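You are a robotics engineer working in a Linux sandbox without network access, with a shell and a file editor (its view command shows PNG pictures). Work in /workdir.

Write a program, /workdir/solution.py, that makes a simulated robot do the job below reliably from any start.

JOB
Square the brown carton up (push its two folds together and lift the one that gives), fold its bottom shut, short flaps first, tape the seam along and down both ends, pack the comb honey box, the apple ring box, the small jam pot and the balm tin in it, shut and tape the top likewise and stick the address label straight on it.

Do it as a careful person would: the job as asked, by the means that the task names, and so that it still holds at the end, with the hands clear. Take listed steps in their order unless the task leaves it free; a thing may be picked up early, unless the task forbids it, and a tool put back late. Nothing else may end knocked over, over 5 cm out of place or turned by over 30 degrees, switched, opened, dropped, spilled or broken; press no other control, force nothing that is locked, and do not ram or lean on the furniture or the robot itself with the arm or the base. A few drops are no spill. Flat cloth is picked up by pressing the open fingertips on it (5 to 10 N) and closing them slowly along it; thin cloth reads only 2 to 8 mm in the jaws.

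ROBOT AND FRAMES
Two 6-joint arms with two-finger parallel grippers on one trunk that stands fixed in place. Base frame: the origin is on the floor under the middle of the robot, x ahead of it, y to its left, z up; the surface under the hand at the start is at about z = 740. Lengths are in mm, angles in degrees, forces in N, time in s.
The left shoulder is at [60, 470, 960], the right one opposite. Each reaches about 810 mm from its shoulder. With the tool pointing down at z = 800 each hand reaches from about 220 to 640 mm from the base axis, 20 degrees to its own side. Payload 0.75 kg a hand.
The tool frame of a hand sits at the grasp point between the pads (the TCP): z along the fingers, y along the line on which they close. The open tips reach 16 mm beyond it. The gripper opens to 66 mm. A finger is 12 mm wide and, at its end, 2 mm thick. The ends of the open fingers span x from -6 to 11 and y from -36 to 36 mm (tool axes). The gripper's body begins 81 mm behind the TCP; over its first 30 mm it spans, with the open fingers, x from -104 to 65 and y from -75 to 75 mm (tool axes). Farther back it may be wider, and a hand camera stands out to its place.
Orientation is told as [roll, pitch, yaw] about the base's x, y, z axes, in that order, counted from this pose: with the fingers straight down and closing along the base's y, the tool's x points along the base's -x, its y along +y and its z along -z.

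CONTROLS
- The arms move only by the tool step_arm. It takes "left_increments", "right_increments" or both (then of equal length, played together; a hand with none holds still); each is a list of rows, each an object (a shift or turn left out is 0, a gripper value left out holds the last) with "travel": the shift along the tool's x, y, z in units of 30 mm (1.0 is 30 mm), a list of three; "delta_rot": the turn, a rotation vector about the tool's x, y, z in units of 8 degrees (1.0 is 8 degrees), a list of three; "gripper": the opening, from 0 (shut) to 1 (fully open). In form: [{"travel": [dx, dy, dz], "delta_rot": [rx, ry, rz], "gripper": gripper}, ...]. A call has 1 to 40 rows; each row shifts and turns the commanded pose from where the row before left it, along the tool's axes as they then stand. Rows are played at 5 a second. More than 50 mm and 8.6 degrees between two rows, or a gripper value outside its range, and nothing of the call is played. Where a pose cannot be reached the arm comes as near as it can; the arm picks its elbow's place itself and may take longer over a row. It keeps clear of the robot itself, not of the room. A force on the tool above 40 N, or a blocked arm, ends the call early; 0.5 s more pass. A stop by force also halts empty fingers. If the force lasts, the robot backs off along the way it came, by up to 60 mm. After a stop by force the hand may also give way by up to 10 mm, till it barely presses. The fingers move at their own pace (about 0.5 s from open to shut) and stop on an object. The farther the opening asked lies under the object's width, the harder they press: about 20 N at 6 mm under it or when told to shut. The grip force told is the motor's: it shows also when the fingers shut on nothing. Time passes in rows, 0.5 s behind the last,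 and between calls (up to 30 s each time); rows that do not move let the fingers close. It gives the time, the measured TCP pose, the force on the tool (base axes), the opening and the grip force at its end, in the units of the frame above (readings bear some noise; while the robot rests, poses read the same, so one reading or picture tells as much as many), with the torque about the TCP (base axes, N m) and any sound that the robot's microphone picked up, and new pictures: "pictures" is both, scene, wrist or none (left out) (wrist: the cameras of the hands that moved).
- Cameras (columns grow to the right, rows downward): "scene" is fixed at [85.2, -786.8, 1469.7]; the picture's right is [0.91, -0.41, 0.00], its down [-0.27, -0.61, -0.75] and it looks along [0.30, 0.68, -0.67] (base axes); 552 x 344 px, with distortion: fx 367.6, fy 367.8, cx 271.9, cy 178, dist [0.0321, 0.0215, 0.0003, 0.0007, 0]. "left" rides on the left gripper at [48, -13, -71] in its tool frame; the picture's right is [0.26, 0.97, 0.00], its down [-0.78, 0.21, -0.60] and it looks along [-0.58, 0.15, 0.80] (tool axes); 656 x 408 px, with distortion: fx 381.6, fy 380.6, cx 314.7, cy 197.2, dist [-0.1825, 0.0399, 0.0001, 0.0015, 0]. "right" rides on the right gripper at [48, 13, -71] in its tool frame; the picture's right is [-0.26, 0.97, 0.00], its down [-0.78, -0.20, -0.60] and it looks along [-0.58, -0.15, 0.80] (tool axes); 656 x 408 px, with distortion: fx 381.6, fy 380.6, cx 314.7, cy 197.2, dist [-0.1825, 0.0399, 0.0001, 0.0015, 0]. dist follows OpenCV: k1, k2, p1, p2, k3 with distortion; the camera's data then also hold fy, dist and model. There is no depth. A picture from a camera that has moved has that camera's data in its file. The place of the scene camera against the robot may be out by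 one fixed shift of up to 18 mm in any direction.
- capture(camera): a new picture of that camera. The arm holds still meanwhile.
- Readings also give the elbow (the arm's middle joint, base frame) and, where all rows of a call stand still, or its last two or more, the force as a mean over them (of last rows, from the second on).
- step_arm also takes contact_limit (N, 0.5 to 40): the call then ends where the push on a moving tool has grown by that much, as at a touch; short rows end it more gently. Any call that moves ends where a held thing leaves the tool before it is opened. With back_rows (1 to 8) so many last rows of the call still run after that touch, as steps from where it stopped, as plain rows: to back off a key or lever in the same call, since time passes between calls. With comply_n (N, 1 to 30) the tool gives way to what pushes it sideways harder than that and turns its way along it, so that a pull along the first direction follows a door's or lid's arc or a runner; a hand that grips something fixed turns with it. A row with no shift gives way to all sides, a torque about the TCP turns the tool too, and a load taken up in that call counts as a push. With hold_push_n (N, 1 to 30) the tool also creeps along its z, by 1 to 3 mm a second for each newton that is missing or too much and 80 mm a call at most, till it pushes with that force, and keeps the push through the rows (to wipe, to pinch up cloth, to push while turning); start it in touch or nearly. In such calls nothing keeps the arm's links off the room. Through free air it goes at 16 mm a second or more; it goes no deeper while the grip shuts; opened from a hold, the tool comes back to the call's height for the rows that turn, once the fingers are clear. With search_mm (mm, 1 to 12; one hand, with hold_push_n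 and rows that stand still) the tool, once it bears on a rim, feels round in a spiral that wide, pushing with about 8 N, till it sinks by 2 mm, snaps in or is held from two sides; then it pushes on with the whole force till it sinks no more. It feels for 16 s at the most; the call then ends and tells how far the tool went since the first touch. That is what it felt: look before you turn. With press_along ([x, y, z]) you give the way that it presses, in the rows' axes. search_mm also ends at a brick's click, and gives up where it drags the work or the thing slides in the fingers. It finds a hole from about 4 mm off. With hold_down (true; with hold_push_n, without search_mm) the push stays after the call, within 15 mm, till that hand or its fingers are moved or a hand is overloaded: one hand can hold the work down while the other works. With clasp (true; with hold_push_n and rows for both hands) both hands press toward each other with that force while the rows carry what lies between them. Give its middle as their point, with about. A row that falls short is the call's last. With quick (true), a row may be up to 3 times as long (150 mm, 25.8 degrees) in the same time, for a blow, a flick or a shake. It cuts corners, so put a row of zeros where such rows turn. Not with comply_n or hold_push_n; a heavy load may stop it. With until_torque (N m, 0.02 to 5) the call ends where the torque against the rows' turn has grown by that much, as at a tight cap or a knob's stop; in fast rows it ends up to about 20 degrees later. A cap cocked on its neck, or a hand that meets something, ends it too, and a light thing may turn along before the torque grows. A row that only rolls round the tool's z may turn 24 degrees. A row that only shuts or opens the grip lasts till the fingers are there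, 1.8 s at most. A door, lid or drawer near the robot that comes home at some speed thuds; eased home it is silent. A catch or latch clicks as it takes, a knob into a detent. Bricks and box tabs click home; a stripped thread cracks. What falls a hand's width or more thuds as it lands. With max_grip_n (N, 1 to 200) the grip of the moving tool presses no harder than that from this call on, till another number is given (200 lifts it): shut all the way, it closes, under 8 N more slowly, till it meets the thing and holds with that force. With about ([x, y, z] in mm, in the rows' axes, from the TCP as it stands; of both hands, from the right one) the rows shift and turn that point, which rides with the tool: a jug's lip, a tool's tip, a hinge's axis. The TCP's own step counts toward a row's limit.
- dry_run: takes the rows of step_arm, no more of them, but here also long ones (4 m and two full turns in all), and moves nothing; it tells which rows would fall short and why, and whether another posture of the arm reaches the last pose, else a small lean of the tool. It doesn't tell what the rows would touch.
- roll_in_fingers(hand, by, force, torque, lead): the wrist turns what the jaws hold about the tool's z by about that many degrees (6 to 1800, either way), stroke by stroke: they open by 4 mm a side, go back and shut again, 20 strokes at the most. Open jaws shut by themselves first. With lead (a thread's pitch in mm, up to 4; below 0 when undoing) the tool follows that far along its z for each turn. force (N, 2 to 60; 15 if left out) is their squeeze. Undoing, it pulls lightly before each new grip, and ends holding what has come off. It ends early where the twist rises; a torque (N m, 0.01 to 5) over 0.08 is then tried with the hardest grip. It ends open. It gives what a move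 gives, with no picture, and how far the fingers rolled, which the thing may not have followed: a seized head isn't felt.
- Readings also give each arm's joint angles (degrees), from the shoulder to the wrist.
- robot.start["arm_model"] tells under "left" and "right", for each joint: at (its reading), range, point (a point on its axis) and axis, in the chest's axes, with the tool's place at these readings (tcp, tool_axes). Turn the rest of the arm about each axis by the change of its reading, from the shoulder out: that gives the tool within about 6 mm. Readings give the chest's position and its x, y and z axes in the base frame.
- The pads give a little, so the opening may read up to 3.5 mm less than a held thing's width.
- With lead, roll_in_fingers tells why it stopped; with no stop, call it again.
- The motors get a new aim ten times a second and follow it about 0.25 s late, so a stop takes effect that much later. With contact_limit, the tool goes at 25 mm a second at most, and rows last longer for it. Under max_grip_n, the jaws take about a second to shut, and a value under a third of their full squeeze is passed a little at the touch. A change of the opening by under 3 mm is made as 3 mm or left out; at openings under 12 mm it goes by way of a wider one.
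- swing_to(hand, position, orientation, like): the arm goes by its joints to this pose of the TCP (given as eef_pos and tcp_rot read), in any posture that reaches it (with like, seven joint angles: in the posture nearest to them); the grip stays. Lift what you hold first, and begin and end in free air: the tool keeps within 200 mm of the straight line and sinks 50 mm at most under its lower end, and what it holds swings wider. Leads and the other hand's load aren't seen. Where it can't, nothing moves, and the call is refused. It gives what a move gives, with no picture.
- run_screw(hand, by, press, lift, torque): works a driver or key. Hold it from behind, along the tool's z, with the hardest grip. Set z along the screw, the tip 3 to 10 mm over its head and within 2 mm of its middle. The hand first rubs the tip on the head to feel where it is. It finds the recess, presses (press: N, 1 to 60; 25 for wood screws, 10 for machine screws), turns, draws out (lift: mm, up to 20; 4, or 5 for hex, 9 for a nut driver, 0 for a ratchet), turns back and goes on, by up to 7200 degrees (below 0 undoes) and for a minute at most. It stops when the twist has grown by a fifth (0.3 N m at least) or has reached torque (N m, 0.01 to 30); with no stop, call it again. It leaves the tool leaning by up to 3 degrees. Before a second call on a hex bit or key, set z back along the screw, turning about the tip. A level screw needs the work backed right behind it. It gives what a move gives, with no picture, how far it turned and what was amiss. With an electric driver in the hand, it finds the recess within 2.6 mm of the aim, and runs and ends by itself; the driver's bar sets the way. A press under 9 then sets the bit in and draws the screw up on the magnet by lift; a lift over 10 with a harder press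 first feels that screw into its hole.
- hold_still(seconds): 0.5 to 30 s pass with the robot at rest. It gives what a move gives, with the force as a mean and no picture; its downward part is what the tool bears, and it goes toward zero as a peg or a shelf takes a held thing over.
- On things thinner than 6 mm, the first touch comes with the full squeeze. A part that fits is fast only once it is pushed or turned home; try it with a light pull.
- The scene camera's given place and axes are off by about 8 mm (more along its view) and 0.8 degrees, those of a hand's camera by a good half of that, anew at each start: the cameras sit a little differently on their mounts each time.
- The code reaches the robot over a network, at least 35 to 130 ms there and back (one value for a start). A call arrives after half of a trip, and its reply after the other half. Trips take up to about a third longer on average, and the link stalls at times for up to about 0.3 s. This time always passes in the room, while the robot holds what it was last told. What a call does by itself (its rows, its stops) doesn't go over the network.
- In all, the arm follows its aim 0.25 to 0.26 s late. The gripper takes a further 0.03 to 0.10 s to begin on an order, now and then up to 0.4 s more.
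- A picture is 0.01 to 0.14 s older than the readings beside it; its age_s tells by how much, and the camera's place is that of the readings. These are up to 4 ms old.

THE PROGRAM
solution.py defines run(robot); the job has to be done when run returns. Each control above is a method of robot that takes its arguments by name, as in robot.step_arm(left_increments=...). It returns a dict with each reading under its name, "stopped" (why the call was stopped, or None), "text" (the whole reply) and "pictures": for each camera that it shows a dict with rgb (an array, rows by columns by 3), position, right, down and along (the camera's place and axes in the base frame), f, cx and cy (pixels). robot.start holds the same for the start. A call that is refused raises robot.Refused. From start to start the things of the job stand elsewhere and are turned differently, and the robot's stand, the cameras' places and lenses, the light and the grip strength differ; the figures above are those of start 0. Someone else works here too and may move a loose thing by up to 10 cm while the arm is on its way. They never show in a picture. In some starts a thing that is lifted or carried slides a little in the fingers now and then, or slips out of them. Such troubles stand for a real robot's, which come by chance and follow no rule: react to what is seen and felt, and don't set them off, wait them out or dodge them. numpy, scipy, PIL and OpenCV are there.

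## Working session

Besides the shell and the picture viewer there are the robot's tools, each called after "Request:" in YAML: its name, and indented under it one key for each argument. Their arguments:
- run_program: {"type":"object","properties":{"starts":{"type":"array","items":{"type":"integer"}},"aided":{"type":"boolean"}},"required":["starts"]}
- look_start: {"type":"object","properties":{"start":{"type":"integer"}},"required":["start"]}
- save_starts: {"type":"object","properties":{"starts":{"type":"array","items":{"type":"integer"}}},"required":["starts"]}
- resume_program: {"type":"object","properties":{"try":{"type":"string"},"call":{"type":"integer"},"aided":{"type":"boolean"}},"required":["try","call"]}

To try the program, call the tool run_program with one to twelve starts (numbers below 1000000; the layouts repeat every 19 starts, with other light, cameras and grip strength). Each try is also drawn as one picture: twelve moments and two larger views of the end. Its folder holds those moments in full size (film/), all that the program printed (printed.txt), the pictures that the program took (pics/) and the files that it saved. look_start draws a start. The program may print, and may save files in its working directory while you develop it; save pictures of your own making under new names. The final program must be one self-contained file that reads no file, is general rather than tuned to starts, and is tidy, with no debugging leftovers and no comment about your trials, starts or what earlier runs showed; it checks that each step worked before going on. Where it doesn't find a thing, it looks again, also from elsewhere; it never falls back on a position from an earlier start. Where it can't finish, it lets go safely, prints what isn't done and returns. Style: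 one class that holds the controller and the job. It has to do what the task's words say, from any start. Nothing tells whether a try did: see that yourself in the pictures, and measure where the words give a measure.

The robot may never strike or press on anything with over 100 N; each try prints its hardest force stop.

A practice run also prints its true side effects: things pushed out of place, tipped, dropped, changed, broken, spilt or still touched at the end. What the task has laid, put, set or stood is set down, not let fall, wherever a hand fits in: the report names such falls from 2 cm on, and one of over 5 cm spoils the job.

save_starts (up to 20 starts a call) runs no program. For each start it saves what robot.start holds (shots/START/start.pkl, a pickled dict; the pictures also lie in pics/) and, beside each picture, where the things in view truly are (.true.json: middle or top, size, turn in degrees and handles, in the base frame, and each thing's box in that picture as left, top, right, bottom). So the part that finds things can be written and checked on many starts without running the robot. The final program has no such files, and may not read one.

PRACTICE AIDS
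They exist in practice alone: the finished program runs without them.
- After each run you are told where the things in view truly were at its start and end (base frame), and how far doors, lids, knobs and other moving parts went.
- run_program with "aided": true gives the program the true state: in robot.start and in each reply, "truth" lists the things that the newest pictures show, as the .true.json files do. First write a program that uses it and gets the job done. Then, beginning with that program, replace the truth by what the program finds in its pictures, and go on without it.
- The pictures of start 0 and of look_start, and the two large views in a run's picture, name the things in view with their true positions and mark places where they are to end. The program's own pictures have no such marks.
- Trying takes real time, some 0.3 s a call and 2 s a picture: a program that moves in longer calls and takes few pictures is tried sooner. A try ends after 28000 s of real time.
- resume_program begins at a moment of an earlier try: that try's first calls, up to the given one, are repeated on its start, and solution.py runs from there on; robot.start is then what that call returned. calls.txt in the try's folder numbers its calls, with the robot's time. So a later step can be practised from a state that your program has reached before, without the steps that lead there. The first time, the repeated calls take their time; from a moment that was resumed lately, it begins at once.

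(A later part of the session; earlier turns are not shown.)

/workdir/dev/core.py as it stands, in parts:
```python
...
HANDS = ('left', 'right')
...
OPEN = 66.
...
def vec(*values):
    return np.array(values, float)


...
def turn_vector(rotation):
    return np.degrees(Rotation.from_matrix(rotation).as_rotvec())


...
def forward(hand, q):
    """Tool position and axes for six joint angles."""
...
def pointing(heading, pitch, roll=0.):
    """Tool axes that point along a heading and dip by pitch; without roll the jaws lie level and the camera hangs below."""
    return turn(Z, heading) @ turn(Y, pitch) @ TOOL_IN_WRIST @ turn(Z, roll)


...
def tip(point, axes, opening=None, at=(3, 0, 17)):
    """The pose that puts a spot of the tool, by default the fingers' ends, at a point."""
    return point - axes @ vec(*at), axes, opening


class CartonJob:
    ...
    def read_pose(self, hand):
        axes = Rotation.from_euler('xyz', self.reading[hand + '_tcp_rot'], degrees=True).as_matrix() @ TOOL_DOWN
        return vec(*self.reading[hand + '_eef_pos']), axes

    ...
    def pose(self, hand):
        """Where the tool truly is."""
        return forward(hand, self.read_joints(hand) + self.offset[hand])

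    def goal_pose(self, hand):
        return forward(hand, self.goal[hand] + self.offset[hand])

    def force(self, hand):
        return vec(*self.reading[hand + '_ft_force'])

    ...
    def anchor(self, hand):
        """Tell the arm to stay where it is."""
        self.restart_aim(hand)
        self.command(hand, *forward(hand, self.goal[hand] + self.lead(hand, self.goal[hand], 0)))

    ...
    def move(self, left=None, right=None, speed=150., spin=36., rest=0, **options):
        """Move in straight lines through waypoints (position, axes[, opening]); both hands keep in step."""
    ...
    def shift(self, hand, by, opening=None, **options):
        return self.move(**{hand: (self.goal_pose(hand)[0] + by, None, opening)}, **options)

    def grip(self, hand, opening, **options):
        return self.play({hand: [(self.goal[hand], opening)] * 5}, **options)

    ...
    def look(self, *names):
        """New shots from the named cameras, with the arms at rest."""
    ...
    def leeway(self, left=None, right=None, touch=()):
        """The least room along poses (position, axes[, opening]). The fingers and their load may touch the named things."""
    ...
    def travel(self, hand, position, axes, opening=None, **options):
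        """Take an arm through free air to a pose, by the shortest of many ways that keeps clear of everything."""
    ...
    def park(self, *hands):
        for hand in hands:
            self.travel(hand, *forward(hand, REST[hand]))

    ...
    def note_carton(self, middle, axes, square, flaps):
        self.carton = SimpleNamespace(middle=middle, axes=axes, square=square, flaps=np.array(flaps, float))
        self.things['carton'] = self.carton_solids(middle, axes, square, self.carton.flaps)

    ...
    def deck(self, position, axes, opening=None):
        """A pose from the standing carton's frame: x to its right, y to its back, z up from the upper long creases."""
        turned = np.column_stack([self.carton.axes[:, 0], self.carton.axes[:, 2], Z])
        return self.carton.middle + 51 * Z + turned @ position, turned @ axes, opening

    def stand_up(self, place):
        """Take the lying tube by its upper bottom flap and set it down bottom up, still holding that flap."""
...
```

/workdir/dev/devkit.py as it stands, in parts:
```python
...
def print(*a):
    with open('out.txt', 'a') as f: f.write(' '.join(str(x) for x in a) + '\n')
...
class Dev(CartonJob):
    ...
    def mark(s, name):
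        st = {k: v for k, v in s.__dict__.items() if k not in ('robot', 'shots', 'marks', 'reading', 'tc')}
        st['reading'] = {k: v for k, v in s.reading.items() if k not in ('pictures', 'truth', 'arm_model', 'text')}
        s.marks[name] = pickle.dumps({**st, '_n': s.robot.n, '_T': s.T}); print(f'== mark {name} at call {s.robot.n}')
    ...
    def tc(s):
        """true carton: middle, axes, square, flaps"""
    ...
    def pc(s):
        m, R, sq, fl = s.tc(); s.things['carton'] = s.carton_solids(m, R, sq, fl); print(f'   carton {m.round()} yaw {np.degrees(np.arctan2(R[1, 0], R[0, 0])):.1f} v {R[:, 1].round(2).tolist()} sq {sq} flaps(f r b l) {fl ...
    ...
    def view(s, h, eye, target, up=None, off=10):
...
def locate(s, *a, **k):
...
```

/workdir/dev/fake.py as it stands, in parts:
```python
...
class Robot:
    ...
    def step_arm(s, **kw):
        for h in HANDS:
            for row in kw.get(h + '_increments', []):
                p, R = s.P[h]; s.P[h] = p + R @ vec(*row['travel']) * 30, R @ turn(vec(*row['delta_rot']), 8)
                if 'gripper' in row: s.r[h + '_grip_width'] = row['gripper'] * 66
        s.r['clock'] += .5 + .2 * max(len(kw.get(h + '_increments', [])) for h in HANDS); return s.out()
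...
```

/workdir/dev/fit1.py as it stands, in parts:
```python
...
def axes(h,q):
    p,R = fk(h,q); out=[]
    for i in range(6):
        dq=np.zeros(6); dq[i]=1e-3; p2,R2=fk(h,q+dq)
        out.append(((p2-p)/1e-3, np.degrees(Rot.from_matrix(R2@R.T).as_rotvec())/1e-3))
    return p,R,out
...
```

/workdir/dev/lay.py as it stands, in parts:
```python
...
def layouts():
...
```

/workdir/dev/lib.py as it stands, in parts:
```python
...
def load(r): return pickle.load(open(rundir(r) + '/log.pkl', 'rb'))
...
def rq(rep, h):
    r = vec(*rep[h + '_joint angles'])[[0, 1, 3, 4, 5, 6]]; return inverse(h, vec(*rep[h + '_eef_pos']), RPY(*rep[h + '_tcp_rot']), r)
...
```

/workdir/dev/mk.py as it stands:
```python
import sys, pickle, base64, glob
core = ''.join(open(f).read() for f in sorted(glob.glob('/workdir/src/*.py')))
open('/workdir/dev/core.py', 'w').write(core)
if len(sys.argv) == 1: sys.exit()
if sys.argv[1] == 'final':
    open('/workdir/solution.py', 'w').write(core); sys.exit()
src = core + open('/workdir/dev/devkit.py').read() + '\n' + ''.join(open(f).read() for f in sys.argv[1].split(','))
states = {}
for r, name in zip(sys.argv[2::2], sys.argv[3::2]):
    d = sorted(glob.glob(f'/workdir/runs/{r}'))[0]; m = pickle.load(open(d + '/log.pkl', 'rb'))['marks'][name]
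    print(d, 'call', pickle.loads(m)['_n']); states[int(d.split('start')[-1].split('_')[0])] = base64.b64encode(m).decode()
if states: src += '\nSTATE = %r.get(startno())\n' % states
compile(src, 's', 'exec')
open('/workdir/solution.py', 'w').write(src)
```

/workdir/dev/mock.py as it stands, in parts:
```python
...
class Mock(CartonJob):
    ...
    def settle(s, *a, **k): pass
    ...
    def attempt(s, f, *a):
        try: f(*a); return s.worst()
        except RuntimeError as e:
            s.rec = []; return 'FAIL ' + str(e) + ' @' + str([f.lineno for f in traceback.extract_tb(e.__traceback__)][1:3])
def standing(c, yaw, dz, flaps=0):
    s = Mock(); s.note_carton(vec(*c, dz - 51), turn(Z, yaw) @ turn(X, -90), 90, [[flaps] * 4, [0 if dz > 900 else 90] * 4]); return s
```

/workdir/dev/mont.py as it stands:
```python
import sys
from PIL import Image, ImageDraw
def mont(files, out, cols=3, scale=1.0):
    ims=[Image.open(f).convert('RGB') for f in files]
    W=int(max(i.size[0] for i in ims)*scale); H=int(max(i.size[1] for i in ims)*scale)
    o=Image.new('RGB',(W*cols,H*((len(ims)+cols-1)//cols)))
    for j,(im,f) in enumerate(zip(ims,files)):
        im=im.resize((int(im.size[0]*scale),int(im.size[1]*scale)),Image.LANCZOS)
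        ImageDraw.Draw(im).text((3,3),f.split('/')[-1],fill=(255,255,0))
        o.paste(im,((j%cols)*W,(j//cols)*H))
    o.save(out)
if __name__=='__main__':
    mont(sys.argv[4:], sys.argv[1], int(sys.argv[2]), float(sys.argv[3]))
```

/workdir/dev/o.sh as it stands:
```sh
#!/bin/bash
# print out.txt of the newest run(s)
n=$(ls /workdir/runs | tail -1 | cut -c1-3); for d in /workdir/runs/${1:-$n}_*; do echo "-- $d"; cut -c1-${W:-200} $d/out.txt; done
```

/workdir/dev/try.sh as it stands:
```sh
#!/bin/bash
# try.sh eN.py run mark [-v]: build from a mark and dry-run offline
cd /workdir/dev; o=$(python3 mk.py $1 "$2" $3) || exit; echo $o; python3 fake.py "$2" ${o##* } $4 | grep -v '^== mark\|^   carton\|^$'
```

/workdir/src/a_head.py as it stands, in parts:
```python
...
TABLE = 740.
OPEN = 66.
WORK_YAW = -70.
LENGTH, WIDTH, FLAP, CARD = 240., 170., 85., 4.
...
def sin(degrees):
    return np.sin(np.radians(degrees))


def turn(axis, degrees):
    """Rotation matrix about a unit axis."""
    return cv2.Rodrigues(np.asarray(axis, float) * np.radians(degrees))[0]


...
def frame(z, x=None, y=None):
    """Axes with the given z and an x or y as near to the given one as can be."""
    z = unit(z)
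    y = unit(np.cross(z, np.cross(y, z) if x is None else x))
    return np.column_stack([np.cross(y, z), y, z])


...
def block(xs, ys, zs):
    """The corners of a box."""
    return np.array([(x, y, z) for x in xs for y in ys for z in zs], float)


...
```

View /workdir/v/m.png

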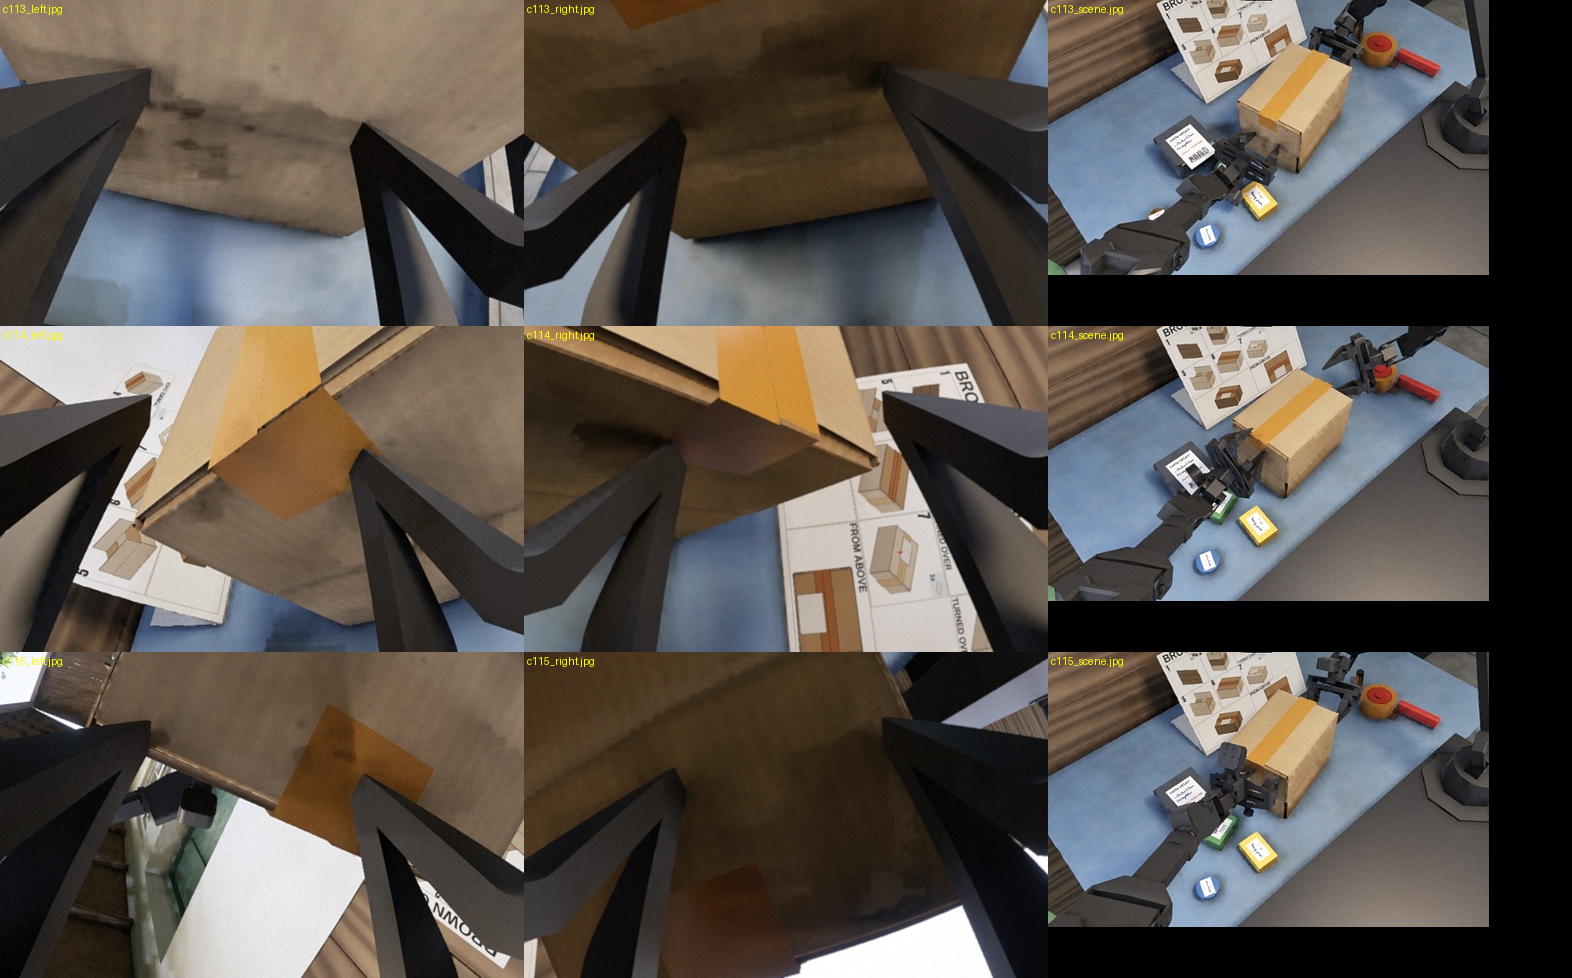

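```bash
cd /workdir && cat > dev/e23.py <<'EOF'
def exp(s):
    s.show = ''; s.quiet = True; s.locate()
    def P(gap, up=0, pitch=20, op=OPEN, roll=0):
        return [s.deck(*tip(vec(side * (124 + gap), 0, -55 + up), pointing(0 if side < 0 else 180, pitch, 180 + roll), op)) for side in (-1, 1)]
    def z(tag):
        s.look('left', 'scene'); m, R = s.tc()[:2]; print(tag, m.round(), 'tilt', round(np.degrees(np.arccos(np.abs(R[2]).max()))), [(s.pose(h)[0].round(), s.force(h).round()) for h in HANDS])
    for h, p in zip(HANDS, P(35)): s.travel(h, *p)
    for tag, k in (('open', {}), ('shut', dict(op=0)), ('flat', dict(pitch=0))):
        s.move(*P(30, **k)); s.move(*P(8, **k), rest=1); s.move(*P(-8, **k), speed=25); s.move(*P(-8, 30, **k), speed=100); z(tag); z(tag); s.move(*P(-8, 0, **k), speed=50); s.move(*P(30, **k), speed=50); s.locate()
    s.move(*P(30)); s.move(*P(0), speed=25)
    def rows(d, n): return {h + '_increments': [{'travel': (s.read_pose(h)[1].T @ d / 30).tolist()}] * n for h in HANDS}
    mid = s.read_pose('right')[1].T @ (s.read_pose('left')[0] - s.read_pose('right')[0]) / 2
    for d, n in ((0 * Z, 10), (6 * Z, 5), (0 * Z, 10), (-6 * Z, 5)):
        r = s.robot.step_arm(**rows(d, n), clasp=True, hold_push_n=10, about=mid.tolist(), pictures='both'); s.reading.update(r); m, R = s.tc()[:2]
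        print('clasp', m.round(), r['stopped'], [(s.pose(h)[0].round(), s.force(h).round()) for h in HANDS], [l for l in r['text'].split('\n') if ':' not in l[:22]])
    for h in HANDS: s.anchor(h)
    s.move(*P(30))
EOF
dev/try.sh e19.py,e23.py 038_start18 back | tail -3
```

```text
    p, R = s.P[h]; s.P[h] = p + R @ vec(*row['travel']) * 30, R @ turn(vec(*row['delta_rot']), 8)
                                                                            ~~~^^^^^^^^^^^^^
KeyError: 'delta_rot'
```

Request:
resume_program:
  try: "038_start18"
  call: 105
  aided: true

```text
start 18: the program ran to its end; ended at 343 s after 39 calls; force stops 0; side effects: none; picture: runs/040_start18/film.png
truly, at the start (base frame, mm): brown carton middle [358.0, -195.0, 742.0], turned -90.0 degrees; comb honey box middle [299.0, 5.0, 755.0], turned -4.0 degrees; brown carton inside top [313.0, -195.0, 828.0], turned -90.0 degrees; apple ring box middle [407.0, 37.0, 758.0], turned -71.0 degrees; small jam pot middle [415.0, 214.0, 759.0], turned 76.0 degrees; balm tin middle [308.0, 152.0, 753.0], turned 162.0 degrees; address label middle [503.0, 50.0, 815.0], turned -90.0 degrees; label feeder middle [529.0, 50.0, 777.0], turned -90.0 degrees; brown carton left wall middle [358.0, -160.0, 749.0], turned to 2.0 degrees (shut 90.0, open 0.0); brown carton back wall middle [358.0, -365.0, 752.0], turned to 178.0 degrees (shut 90.0, open 0.0); brown carton left bottom flap middle [268.0, -160.0, 749.0], turned to 0.0 degrees (shut 90.0, open 0.0); brown carton front bottom flap middle [264.0, -195.0, 742.0], turned to 0.0 degrees (shut 90.0, open 0.0); brown carton back bottom flap middle [264.0, -365.0, 752.0], turned to 0.0 degrees (shut 90.0, open 0.0);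 brown carton left top flap middle [448.0, -160.0, 749.0], turned to 0.0 degrees (shut 90.0, open 0.0); brown carton front top flap middle [452.0, -195.0, 742.0], turned to 0.0 degrees (shut 90.0, open 0.0); brown carton back top flap middle [452.0, -365.0, 752.0], turned to 0.0 degrees (shut 90.0, open 0.0)
truly, at the end (base frame, mm): brown carton middle [323.0, -244.0, 876.0], turned -80.0 degrees; comb honey box middle [295.0, -13.0, 755.0], turned -18.0 degrees; brown carton inside top [409.0, -229.0, 921.0], turned -80.0 degrees; apple ring box middle [407.0, 37.0, 758.0], turned -71.0 degrees; balm tin middle [308.0, 152.0, 753.0], turned 162.0 degrees; address label middle [503.0, 50.0, 815.0], turned -90.0 degrees; brown carton right wall middle [429.0, -348.0, 876.0], turned to 90.9 degrees (shut 90.0, open 0.0); brown carton left wall middle [388.0, -108.0, 876.0], turned to 90.9 degrees (shut 90.0, open 0.0); brown carton right top flap middle [429.0, -348.0, 787.0], turned to 0.0 degrees (shut 90.0, open 0.0); brown carton left top flap middle [388.0, -108.0, 787.0], turned to -0.0 degrees (shut 90.0, open 0.0); brown carton left bottom flap middle [396.0, -150.0, 923.0], turned to 89.8 degrees (shut 90.0, open 0.0); brown carton back bottom flap middle [451.0, -219.0, 927.0], turned to 89.9 degrees (shut 90.0, open 0.0); brown carton front bottom flap middle [366.0, -237.0, 927.0], turned to 90.0 degrees (shut 90.0, open 0.0); brown carton back wall middle [494.0, -212.0, 876.0], turned to 89.1 degrees (shut 90.0, open 0.0); brown carton front top flap middle [323.0, -244.0, 783.0], turned to -0.1 degrees (shut 90.0, open 0.0); label feeder middle [529.0, 50.0, 777.0], turned -90.0 degrees
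truly, parts that move: brown carton left wall turns from 90 (shut) to 0 (open) degrees: 2 at the start, 2 to 90.9 on the way, 90.9 at the end; brown carton back wall turns from 90 (shut) to 0 (open) degrees: 178 at the start, 89.1 to 178 on the way, 89.1 at the end; brown carton left bottom flap turns from 90 (shut) to 0 (open) degrees: 0 at the start, 0 to 89.9 on the way, 89.8 at the end; brown carton front bottom flap turns from 90 (shut) to 0 (open) degrees: 0 at the start, 0 to 90.2 on the way, 90 at the end; brown carton back bottom flap turns from 90 (shut) to 0 (open) degrees: 0 at the start, 0 to 89.9 on the way, 89.9 at the end; brown carton left top flap turns from 90 (shut) to 0 (open) degrees: 0 at the start, 0 to 0 on the way, -0 at the end; brown carton front top flap turns from 90 (shut) to 0 (open) degrees: 0 at the start, -0.1 to 0 on the way, -0.1 at the end; brown carton back top flap turns from 90 (shut) to 0 (open) degrees: 0 at the start, 0 to 1.3 on the way, 1.2 at the end
```

```bash
cd /workdir && sed -i "s/row\['delta_rot'\]/row.get('delta_rot', (0, 0, 0))/" dev/fake.py; W=330 dev/o.sh | grep -v '^#.* g[0-9]* *$' | sed 's/array//g'
```

```text
-- /workdir/runs/040_start18
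   carton [ 398. -212.  876.] yaw -74.4 sq 90.9 flaps(f r b l) [[90, 90, 90, 90], [0, 0, 0, 0]]
open [ 400. -218.  876.] tilt 0 [(([364., -82., 900.]), ([-0.,  8., -5.])), (([ 436., -352.,  902.]), ([ 12., -14.,  -4.]))]
open [ 400. -218.  876.] tilt 0 [(([364., -82., 900.]), ([-1.,  9., -5.])), (([ 436., -353.,  902.]), ([ 12., -14.,  -4.]))]
   carton [ 400. -216.  876.] yaw -75.7 sq 90.9 flaps(f r b l) [[90, 90, 90, 90], [0, 0, 1, 0]]
shut [ 400. -221.  876.] tilt 0 [(([370., -84., 900.]), ([-1.,  8., -6.])), (([ 435., -356.,  905.]), ([  5., -11.,  -5.]))]
shut [ 400. -221.  876.] tilt 0 [(([370., -84., 900.]), ([-1.,  8., -6.])), (([ 435., -356.,  905.]), ([  4., -11.,  -4.]))]
   carton [ 400. -221.  876.] yaw -77.7 sq 90.9 flaps(f r b l) [[90, 90, 90, 90], [0, 0, 1, 0]]
flat [ 403. -224.  901.] tilt 2 [(([374., -89., 891.]), ([ 3.,  2., -8.])), (([ 431., -360.,  897.]), ([ 11., -12.,  -7.]))]
flat [ 403. -224.  901.] tilt 2 [(([374., -89., 890.]), ([ 3.,  3., -9.])), (([ 431., -360.,  897.]), ([  9., -12.,  -7.]))]
   carton [ 402. -224.  876.] yaw -78.5 sq 90.9 flaps(f r b l) [[90, 90, 90, 90], [0, 0, 1, 0]]
clasp [ 404. -229.  876.] None [(([380., -90., 869.]), ([-7., 18.,  4.])), (([ 431., -366.,  873.]), ([ 11., -13.,  -4.]))] ["left joints allow a turn about the tool's z of: [210.0, -130.0]", "right joints allow a turn about the tool's z of: [130.0, -210.0]"]
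clasp [ 404. -228.  883.] None [(([378., -90., 868.]), ([-2., 12., -6.])), (([ 432., -364.,  902.]), ([ 11., -12.,  -4.]))] ["left joints allow a turn about the tool's z of: [220.0, -130.0]", "right joints allow a turn about the tool's z of: [130.0, -210.0]"]
clasp [ 404. -229.  888.] None [(([381., -91., 870.]), ([-3., 15., -5.])), (([ 430., -364.,  904.]), ([ 10., -18.,  -1.]))] ["left joints allow a turn about the tool's z of: [220.0, -130.0]", "right joints allow a turn about the tool's z of: [130.0, -210.0]"]
clasp [ 404. -231.  882.] None [(([385., -92., 866.]), ([-4., 18.,  3.])), (([ 432., -367.,  884.]), ([ -0., -18.,   4.]))] ["left joints allow a turn about the tool's z of: [210.0, -130.0]", "right joints allow a turn about the tool's z of: [130.0, -210.0]"]
```

```bash
cd /workdir && cat > dev/e23.py <<'EOF'
def exp(s):
    s.show = ''; s.quiet = True; s.locate()
    def P(gap, up=0, pitch=20, op=OPEN, roll=180, z0=-40):
        return [s.deck(*tip(vec(side * (124 + gap), 0, z0 + up), pointing(0 if side < 0 else 180, pitch, roll), op)) for side in (-1, 1)]
    def z(tag):
        s.look('left', 'scene'); m, R = s.tc()[:2]; print(tag, m.round(), 'tilt', round(np.degrees(np.arcsin(R[2, 0]))), [(s.pose(h)[0] - s.goal_pose(h)[0]).round() for h in HANDS], [round(np.degrees(np.arcsin(-s.pose(h)[1][2, 2]))) for h in HANDS])
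    for k in (dict(pitch=6), dict(pitch=12), dict(pitch=25, roll=0), dict(pitch=50, roll=0), dict(pitch=65, roll=0)):
        for h, p in zip(HANDS, P(35, **k)): s.travel(h, *p)
        s.move(*P(8, **k), rest=1); s.move(*P(-9, **k), speed=25); s.move(*P(-9, 25, **k), speed=100); z(k); s.move(*P(-9, 0, **k), speed=50); s.move(*P(35, **k), speed=50); s.locate()
EOF
dev/try.sh e19.py,e23.py 038_start18 back | tail -3
```

```text
{'pitch': 25, 'roll': 0} [ 399. -211.  876.] tilt -1 [array([ 0., -2., 16.]), array([2., 1., 8.])] [24, 25]
{'pitch': 50, 'roll': 0} [ 399. -211.  876.] tilt -1 [array([-1., -2., 17.]), array([1., 1., 8.])] [49, 50]
{'pitch': 65, 'roll': 0} [ 399. -211.  876.] tilt -1 [array([-1., -1., 10.]), array([1., 1., 8.])] [64, 65]
```

Request:
resume_program:
  try: "038_start18"
  call: 105
  aided: true

```text
start 18: the program ran to its end; ended at 362 s after 46 calls; force stops 0; side effects: none; picture: runs/041_start18/film.png
truly, at the start (base frame, mm): brown carton middle [358.0, -195.0, 742.0], turned -90.0 degrees; comb honey box middle [299.0, 5.0, 755.0], turned -4.0 degrees; brown carton inside top [313.0, -195.0, 828.0], turned -90.0 degrees; apple ring box middle [407.0, 37.0, 758.0], turned -71.0 degrees; small jam pot middle [415.0, 214.0, 759.0], turned 76.0 degrees; balm tin middle [308.0, 152.0, 753.0], turned 162.0 degrees; address label middle [503.0, 50.0, 815.0], turned -90.0 degrees; label feeder middle [529.0, 50.0, 777.0], turned -90.0 degrees; brown carton left wall middle [358.0, -160.0, 749.0], turned to 2.0 degrees (shut 90.0, open 0.0); brown carton back wall middle [358.0, -365.0, 752.0], turned to 178.0 degrees (shut 90.0, open 0.0); brown carton left bottom flap middle [268.0, -160.0, 749.0],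 turned to 0.0 degrees (shut 90.0, open 0.0); brown carton front bottom flap middle [264.0, -195.0, 742.0], turned to 0.0 degrees (shut 90.0, open 0.0); brown carton back bottom flap middle [264.0, -365.0, 752.0], turned to 0.0 degrees (shut 90.0, open 0.0); brown carton left top flap middle [448.0, -160.0, 749.0], turned to 0.0 degrees (shut 90.0, open 0.0); brown carton front top flap middle [452.0, -195.0, 742.0], turned to 0.0 degrees (shut 90.0, open 0.0); brown carton back top flap middle [452.0, -365.0, 752.0], turned to 0.0 degrees (shut 90.0, open 0.0)
truly, at the end (base frame, mm): brown carton middle [331.0, -239.0, 876.0], turned -79.0 degrees; comb honey box middle [299.0, 5.0, 755.0], turned -4.0 degrees; brown carton inside top [416.0, -223.0, 921.0], turned -79.0 degrees; apple ring box middle [407.0, 37.0, 758.0], turned -71.0 degrees; balm tin middle [308.0, 152.0, 753.0], turned 162.0 degrees; address label middle [503.0, 50.0, 815.0], turned -90.0 degrees; brown carton right wall middle [439.0, -342.0, 876.0], turned to 90.9 degrees (shut 90.0, open 0.0); brown carton left wall middle [394.0, -102.0, 876.0], turned to 90.9 degrees (shut 90.0, open 0.0); brown carton right bottom flap middle [430.0, -299.0, 923.0], turned to 89.8 degrees (shut 90.0, open 0.0); brown carton left bottom flap middle [403.0, -144.0, 923.0], turned to 89.8 degrees (shut 90.0, open 0.0); brown carton right top flap middle [439.0, -342.0, 787.0], turned to 0.0 degrees (shut 90.0, open 0.0); brown carton left top flap middle [394.0, -102.0, 787.0], turned to -0.0 degrees (shut 90.0, open 0.0); brown carton front bottom flap middle [374.0, -231.0, 927.0], turned to 90.1 degrees (shut 90.0, open 0.0); brown carton back bottom flap middle [459.0, -212.0, 927.0], turned to 89.9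 degrees (shut 90.0, open 0.0); brown carton back wall middle [501.0, -204.0, 876.0], turned to 89.1 degrees (shut 90.0, open 0.0); brown carton front top flap middle [331.0, -239.0, 783.0], turned to -0.1 degrees (shut 90.0, open 0.0)
truly, parts that move: brown carton left wall turns from 90 (shut) to 0 (open) degrees: 2 at the start, 2 to 90.9 on the way, 90.9 at the end; brown carton back wall turns from 90 (shut) to 0 (open) degrees: 178 at the start, 89.1 to 178 on the way, 89.1 at the end; brown carton left bottom flap turns from 90 (shut) to 0 (open) degrees: 0 at the start, 0 to 89.9 on the way, 89.8 at the end; brown carton front bottom flap turns from 90 (shut) to 0 (open) degrees: 0 at the start, 0 to 90.2 on the way, 90.1 at the end; brown carton back bottom flap turns from 90 (shut) to 0 (open) degrees: 0 at the start, 0 to 89.9 on the way, 89.9 at the end; brown carton left top flap turns from 90 (shut) to 0 (open) degrees: 0 at the start, 0 to 0 on the way, -0 at the end; brown carton front top flap turns from 90 (shut) to 0 (open) degrees: 0 at the start, -0.1 to 0 on the way, -0.1 at the end; brown carton back top flap turns from 90 (shut) to 0 (open) degrees: 0 at the start, 0 to 1.4 on the way, 1.3 at the end
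```

```bash
cd /workdir && W=330 dev/o.sh | grep -v '^#.* g[0-9]* *$' | sed 's/array//g' | cut -c1-150
```

```text
-- /workdir/runs/041_start18
   carton [ 398. -212.  876.] yaw -74.4 sq 90.9 flaps(f r b l) [[90, 90, 90, 90], [0, 0, 0, 0]]
{'pitch': 6} [ 400. -217.  897.] tilt 2 [([ 2.,  3., -8.]), ([  2., -11.,  -1.])] [7, 6]
   carton [ 400. -216.  876.] yaw -75.5 sq 90.9 flaps(f r b l) [[90, 90, 90, 90], [0, 0, 1, 0]]
{'pitch': 12} [ 406. -221.  897.] tilt 2 [([ 3.,  4., -8.]), ([  3., -12.,  -1.])] [13, 13]
   carton [ 404. -220.  876.] yaw -76.5 sq 90.9 flaps(f r b l) [[90, 90, 90, 90], [0, 0, 1, 0]]
{'pitch': 25, 'roll': 0} [ 407. -225.  876.] tilt 0 [([ 2.,  4., -8.]), ([  3., -13.,  -1.])] [26, 26]
   carton [ 407. -222.  876.] yaw -77.6 sq 90.9 flaps(f r b l) [[90, 90, 90, 90], [0, 0, 1, 0]]
{'pitch': 50, 'roll': 0} [ 410. -226.  876.] tilt 0 [([ 5.,  8., -7.]), ([  3., -14.,  -2.])] [51, 51]
   carton [ 410. -223.  876.] yaw -78.8 sq 90.9 flaps(f r b l) [[90, 90, 90, 90], [0, 0, 1, 0]]
{'pitch': 65, 'roll': 0} [ 412. -228.  876.] tilt 0 [([ 5.,  8., -7.]), ([  2., -16.,  -1.])] [67, 67]
   carton [ 412. -224.  876.] yaw -79.7 sq 90.9 flaps(f r b l) [[90, 90, 90, 90], [0, 0, 1, 0]]
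```

```bash
cd /workdir && cat > src/j_turn.py <<'EOF'

    # ---------------------------------------------------------------- turning the carton over

    def lay_down(self, place):
        """Clasp the end walls and lay the carton on its back, open end to the robot. Only the fingers' very ends grip card."""
        start, end = self.carton.middle, vec(*place, TABLE + 89)
        first_yaw = np.degrees(np.arctan2(self.carton.axes[1, 0], self.carton.axes[0, 0]))

        def clasp(side, roll, hinge, angle, gap=-10, up=0):
            share = angle / 90
            turned = turn(Z, first_yaw + (LYING_YAW - first_yaw) * share) @ turn(X, -angle)
            middle = start + (end - start) * share + Z * (up + 50 * sin(2 * angle))
            return tip(middle + turned @ vec(side * (124 + gap), -42, 10), turned @ frame(-side * X, x=Z) @ turn(Z, roll) @ turn(Y, hinge), 56)

        def way(*style):
            return ([clasp(*style, 0, 35), clasp(*style, 0, 8), clasp(*style, 0)] + [clasp(*style, angle, up=25) for angle in range(0, 91, 15)]
                    + [clasp(*style, 90, up=2), clasp(*style, 90, 10), clasp(*style, 90, 35, 15)])

        carton = self.things.pop('carton')
        left, right = (max((way(side, roll, hinge) for roll in range(0, 360, 15) for hinge in (0, -5)),
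                           key=lambda poses: self.leeway(**{hand: poses})) for hand, side in zip(HANDS, (-1, 1)))
        self.things['carton'] = carton
        self.travel('left', *left[0])
        self.travel('right', *right[0])
        self.move(left[1], right[1], speed=60, rest=1)
        self.settle(*HANDS)
        self.move(left[2], right[2], speed=25, rest=1)
        self.move(left[3:-3], right[3:-3], speed=70, spin=24)
        self.move(left[-3], right[-3], speed=30, rest=1)
        self.move(left[-2:], right[-2:], speed=40)
        self.note_carton(end, turn(Z, LYING_YAW), 90, [[0] * 4, [90] * 4])
EOF
sed -i 's/^WORK_YAW = -70.$/WORK_YAW, LYING_YAW = -70., -80./' src/a_head.py
cd dev; python3 mk.py; cat >> mock.py <<'EOF'
from lay import layouts
LAY = layouts()
def furnish(s, k, skip=()):
    for n, t in LAY[k].items():
        if n in ('comb honey box', 'apple ring box', 'small jam pot', 'balm tin', 'label feeder', 'red tape gun', 'address label', 'leaflet') and n not in skip:
            h = vec(*t['size']) / 2 + .5; s.things[n] = [vec(*t['centre']) + block(*[(-a, a) for a in h]) @ turn(Z, t['yaw']).T]
            if n == 'leaflet': s.things[n] = [vec(*t['centre']) + block((-210, 210), (-20, 0), (-160, 165)) @ (turn(Z, t['yaw']) @ turn(X, -33)).T]
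            if n == 'red tape gun': s.things[n] = [vec(*t['centre']) + b @ turn(Z, t['yaw']).T for b in (block((-17, 93), (-48, 63), (-29, 31)), block((93, 154), (-63, 5), (-29, 29)), block((-154, -17), (-30, -4), (-29, 20)))]
    return s
EOF
cat > t29.py <<'EOF'
from mock import *
from multiprocessing import Pool
def one(a):
    k, c = a; s = furnish(standing((395, -210), -72, 927, 90), k); o = f'{k} {c} ' + s.attempt(s.lay_down, vec(*c)) + ' ' + str([s.goal[h].round().astype(int).tolist() for h in HANDS])
    return o + ' | ' + s.attempt(s.stand_up, vec(385, -205))
with Pool() as p: print('\n'.join(p.map(one, [(k, c) for k in (18, 7, 2, 17) for c in ((400, -215), (430, -215))])))
EOF
python3 t29.py
```

```text
18 (400, -215) llim=8@956 [[46, 46, 98, 137, 65, 143], [-15, 44, 98, 65, 103, 65]] | rstand=13@789
18 (430, -215) llim=6@958 [[43, 48, 92, 132, 63, 133], [-14, 48, 89, 67, 104, 69]] | 
7 (400, -215) llim=8@956 [[46, 46, 98, 137, 65, 143], [-15, 45, 98, 69, 105, -56]] | rstand=13@789
7 (430, -215) llim=8@956 [[43, 49, 93, 133, 64, 147], [-14, 49, 90, 71, 106, -37]] | 
2 (400, -215) llim=8@956 [[46, 46, 98, 137, 65, 143], [-14, 45, 96, 65, 105, 95]] | rstand=13@789
2 (430, -215) llim=8@956 [[43, 49, 93, 133, 64, 147], [-14, 46, 93, 69, 101, 23]] | 
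17 (400, -215) llim=8@956 [[46, 46, 98, 137, 65, 143], [-15, 44, 98, 65, 103, 65]] | rstand=13@789
17 (430, -215) laddress l=7@960 llim=8@956 [[43, 49, 93, 133, 64, 147], [-14, 48, 89, 67, 104, 69]] | 
```

```bash
cd /workdir && cat > dev/e22.py <<'EOF'
def exp(s):
    s.show = 'C'; s.quiet = True; s.locate()
    s.lay_down(vec(410, -215)); s.park('left'); s.look('left', 'scene'); s.pc(); s.mark('laid'); s.stand_up(vec(385, -205)); s.grip('right', 40); s.shift('right', 80 * Z); s.park('right'); s.locate(); s.mark('over')
    s.view('right', vec(480, -480, 930), vec(427, -321, 790)); s.view('left', vec(300, 80, 960), vec(343, -88, 790)); s.mark('end')
EOF
dev/try.sh e19.py,e22.py 038_start18 back
```

```text
/workdir/runs/038_start18 call 105
```

Request:
resume_program:
  try: "038_start18"
  call: 105
  aided: true

```text
start 18: the program ran to its end; ended at 355 s after 26 calls; force stops 0; side effects: none; picture: runs/042_start18/film.png
truly, at the start (base frame, mm): brown carton middle [358.0, -195.0, 742.0], turned -90.0 degrees; comb honey box middle [299.0, 5.0, 755.0], turned -4.0 degrees; brown carton inside top [313.0, -195.0, 828.0], turned -90.0 degrees; apple ring box middle [407.0, 37.0, 758.0], turned -71.0 degrees; small jam pot middle [415.0, 214.0, 759.0], turned 76.0 degrees; balm tin middle [308.0, 152.0, 753.0], turned 162.0 degrees; address label middle [503.0, 50.0, 815.0], turned -90.0 degrees; label feeder middle [529.0, 50.0, 777.0], turned -90.0 degrees; brown carton left wall middle [358.0, -160.0, 749.0], turned to 2.0 degrees (shut 90.0, open 0.0); brown carton back wall middle [358.0, -365.0, 752.0], turned to 178.0 degrees (shut 90.0, open 0.0); brown carton left bottom flap middle [268.0, -160.0, 749.0], turned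 to 0.0 degrees (shut 90.0, open 0.0); brown carton front bottom flap middle [264.0, -195.0, 742.0], turned to 0.0 degrees (shut 90.0, open 0.0); brown carton back bottom flap middle [264.0, -365.0, 752.0], turned to 0.0 degrees (shut 90.0, open 0.0); brown carton left top flap middle [448.0, -160.0, 749.0], turned to 0.0 degrees (shut 90.0, open 0.0); brown carton front top flap middle [452.0, -195.0, 742.0], turned to 0.0 degrees (shut 90.0, open 0.0); brown carton back top flap middle [452.0, -365.0, 752.0], turned to 0.0 degrees (shut 90.0, open 0.0)
truly, at the end (base frame, mm): brown carton middle [492.0, -160.0, 792.0], turned -63.0 degrees; comb honey box middle [299.0, 5.0, 755.0], turned -4.0 degrees; apple ring box middle [407.0, 37.0, 758.0], turned -71.0 degrees; balm tin middle [308.0, 152.0, 753.0], turned 162.0 degrees; address label middle [503.0, 50.0, 815.0], turned -90.0 degrees; brown carton right top flap middle [470.0, -306.0, 883.0], turned to -0.1 degrees (shut 90.0, open 0.0); brown carton left top flap middle [358.0, -90.0, 883.0], turned to 0.1 degrees (shut 90.0, open 0.0); brown carton right wall middle [469.0, -306.0, 793.0], turned to 90.9 degrees (shut 90.0, open 0.0); brown carton left wall middle [358.0, -90.0, 793.0], turned to 90.9 degrees (shut 90.0, open 0.0); brown carton right bottom flap middle [450.0, -268.0, 746.0], turned to 89.8 degrees (shut 90.0, open 0.0); brown carton back top flap middle [336.0, -236.0, 887.0], turned to 0.6 degrees (shut 90.0, open 0.0); brown carton left bottom flap middle [377.0, -129.0, 746.0], turned to 89.8 degrees (shut 90.0, open 0.0); brown carton back wall middle [336.0, -237.0, 793.0], turned to 89.1 degrees (shut 90.0, open 0.0); brown carton front top flap middle [492.0, -159.0, 886.0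], turned to -0.7 degrees (shut 90.0, open 0.0); red tape gun middle [398.0, -630.0, 769.0], turned 9.0 degrees; label feeder middle [529.0, 50.0, 777.0], turned -90.0 degrees
truly, parts that move: brown carton left wall turns from 90 (shut) to 0 (open) degrees: 2 at the start, 2 to 91 on the way, 90.9 at the end; brown carton back wall turns from 90 (shut) to 0 (open) degrees: 178 at the start, 89.1 to 178 on the way, 89.1 at the end; brown carton left bottom flap turns from 90 (shut) to 0 (open) degrees: 0 at the start, 0 to 89.9 on the way, 89.8 at the end; brown carton front bottom flap turns from 90 (shut) to 0 (open) degrees: 0 at the start, 0 to 90.2 on the way, 90.1 at the end; brown carton back bottom flap turns from 90 (shut) to 0 (open) degrees: 0 at the start, 0 to 89.9 on the way, 89.9 at the end; brown carton left top flap turns from 90 (shut) to 0 (open) degrees: 0 at the start, 0 to 0.1 on the way, 0.1 at the end; brown carton front top flap turns from 90 (shut) to 0 (open) degrees: 0 at the start, -2.5 to 1.9 on the way, -0.7 at the end; brown carton back top flap turns from 90 (shut) to 0 (open) degrees: 0 at the start, 0 to 1.3 on the way, 0.6 at the end
```

```bash
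cd /workdir && W=190 dev/o.sh; cd runs/042_start18; ls *.jpg | tr '\n' ' '
```

```text
-- /workdir/runs/042_start18
#106 282s L[329 202 1097] e[-2 3 0] F[3 -3 0] g0 R[338 -657 854] e[0 -3 0] F[0 1 -6] g50 C[398 -212 876] y-74 t0 W91
   carton [ 398. -212.  876.] yaw -74.4 sq 90.9 flaps(f r b l) [[90, 90, 90, 90], [0, 0, 0, 0]]
#116 316s L[332 201 1098] e[1 2 1] F[5 -5 2] g56 C[413 -216 829] y-81 t0 W91
   carton [ 413. -216.  829.] yaw -81.4 v [-0.99, -0.15, 0.0] sq 90.9 flaps(f r b l) [[90, 90, 90, 90], [0, 0, 1, 0]]
== mark laid at call 116
#127 347s L[331 201 1102] e[0 3 5] F[1 -3 0] g56 R[379 -352 1127] e[-3 0 3] F[8 4 5] g40 C[409 -201 793] y-63 t0 W91
   carton [ 409. -201.  793.] yaw -63.0 sq 89.1 flaps(f r b l) [[1, 0, -1, 0], [90, 90, 90, 90]]
== mark over at call 127
#129 352s R[456 -410 884] e[-3 0 -1] F[-1 0 2] g66 C[409 -201 793] y-63 t0 W91
#131 355s L[317 12 908] e[-1 0 -1] F[-4 8 1] g66 C[409 -201 793] y-63 t0 W91
== mark end at call 131
c000_left.jpg c000_right.jpg c000_scene.jpg c106_left.jpg c106_right.jpg c106_scene.jpg c116_left.jpg c116_scene.jpg c127_left.jpg c127_right.jpg c127_scene.jpg c129_right.jpg c131_left.jpg 
```

```bash
cd /workdir/dev && cat > tl.py <<'EOF'
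from lib import *
D = load(sys.argv[1]); h = sys.argv[2]; off = D['offset'][h]
for l in D['log']:
    if int(sys.argv[3]) <= l['n'] <= int(sys.argv[4]) and 'goal' in l:
        q = rq(l['rep'], h); p, R = forward(h, q + off); g, G = forward(h, l['goal'][h] + off)
        print(l['n'], p.round(), 'e', (p - g).round(), 'turn', turn_vector(R @ G.T).round(), 'q', q.round(), 'F', vec(*l['rep'][h + '_ft_force']).round(), 'g', l['rep'][h + '_grip_width'], (l['rep'].get('stopped') or '')[:60])
EOF
python3 tl.py 042_start18 right 117 126; cd ../runs/042_start18;  python3 ../../dev/mont.py /workdir/v/m.png 3 0.8 c116_scene.jpg c127_scene.jpg c127_right.jpg c129_right.jpg c131_left.jpg film/*0[6-9]*.png 2>&1 | tail -1; ls film
```

```text
118 [ 227. -247.  924.] e [-4. -0. -2.] turn [0. 0. 0.] q [ 99.  11. 155. -91.  80.  79.] F [1. 1. 2.] g 65.7 
119 [ 297. -234.  917.] e [-3.  1.  1.] turn [ 1. -0.  0.] q [  79.   15.  151. -111.   75.   80.] F [-3. -6.  3.] g 65.7 
120 [ 311. -232.  948.] e [-1. -0.  0.] turn [0. 0. 0.] q [  75.    6.  150. -112.   71.   71.] F [-2. -2. -7.] g 15.9 
121 [ 312. -232.  948.] e [-1.  1.  1.] turn [-0.  0. -0.] q [  75.    6.  150. -112.   71.   71.] F [-1. -4. -1.] g 2.3 
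122 [ 464. -176. 1012.] e [-3. -1. -1.] turn [0. 0. 0.] q [ 37.  30.  56.  -1.  92. -71.] F [-13.  -9.  -8.] g 2.3 
123 [ 466. -176.  986.] e [-1. -1.  0.] turn [0. 0. 0.] q [ 36.  30.  61.  -1.  88. -71.] F [7. 6. 2.] g 2.3 
124 [ 466. -176.  986.] e [-1. -1.  0.] turn [ 0.  0. -0.] q [ 36.  30.  61.  -1.  87. -71.] F [4. 3. 1.] g 40.4 
125 [ 464. -177. 1065.] e [-3. -2. -1.] turn [0. 0. 0.] q [ 36.  33.  41.  -1. 105. -71.] F [-14. -11.  -9.] g 40.4 
126 [ 379. -352. 1127.] e [-3.  0.  3.] turn [0. 0. 0.] q [ 21. -13.  92.  -1.  84.   3.] F [8. 4. 5.] g 40.4 
00_280s.png
01_281s.png
02_281s.png
03_282s.png
04_297s.png
05_315s.png
06_315s.png
07_316s.png
08_337s.png
09_347s.png
10_347s.png
11_355s.png
```

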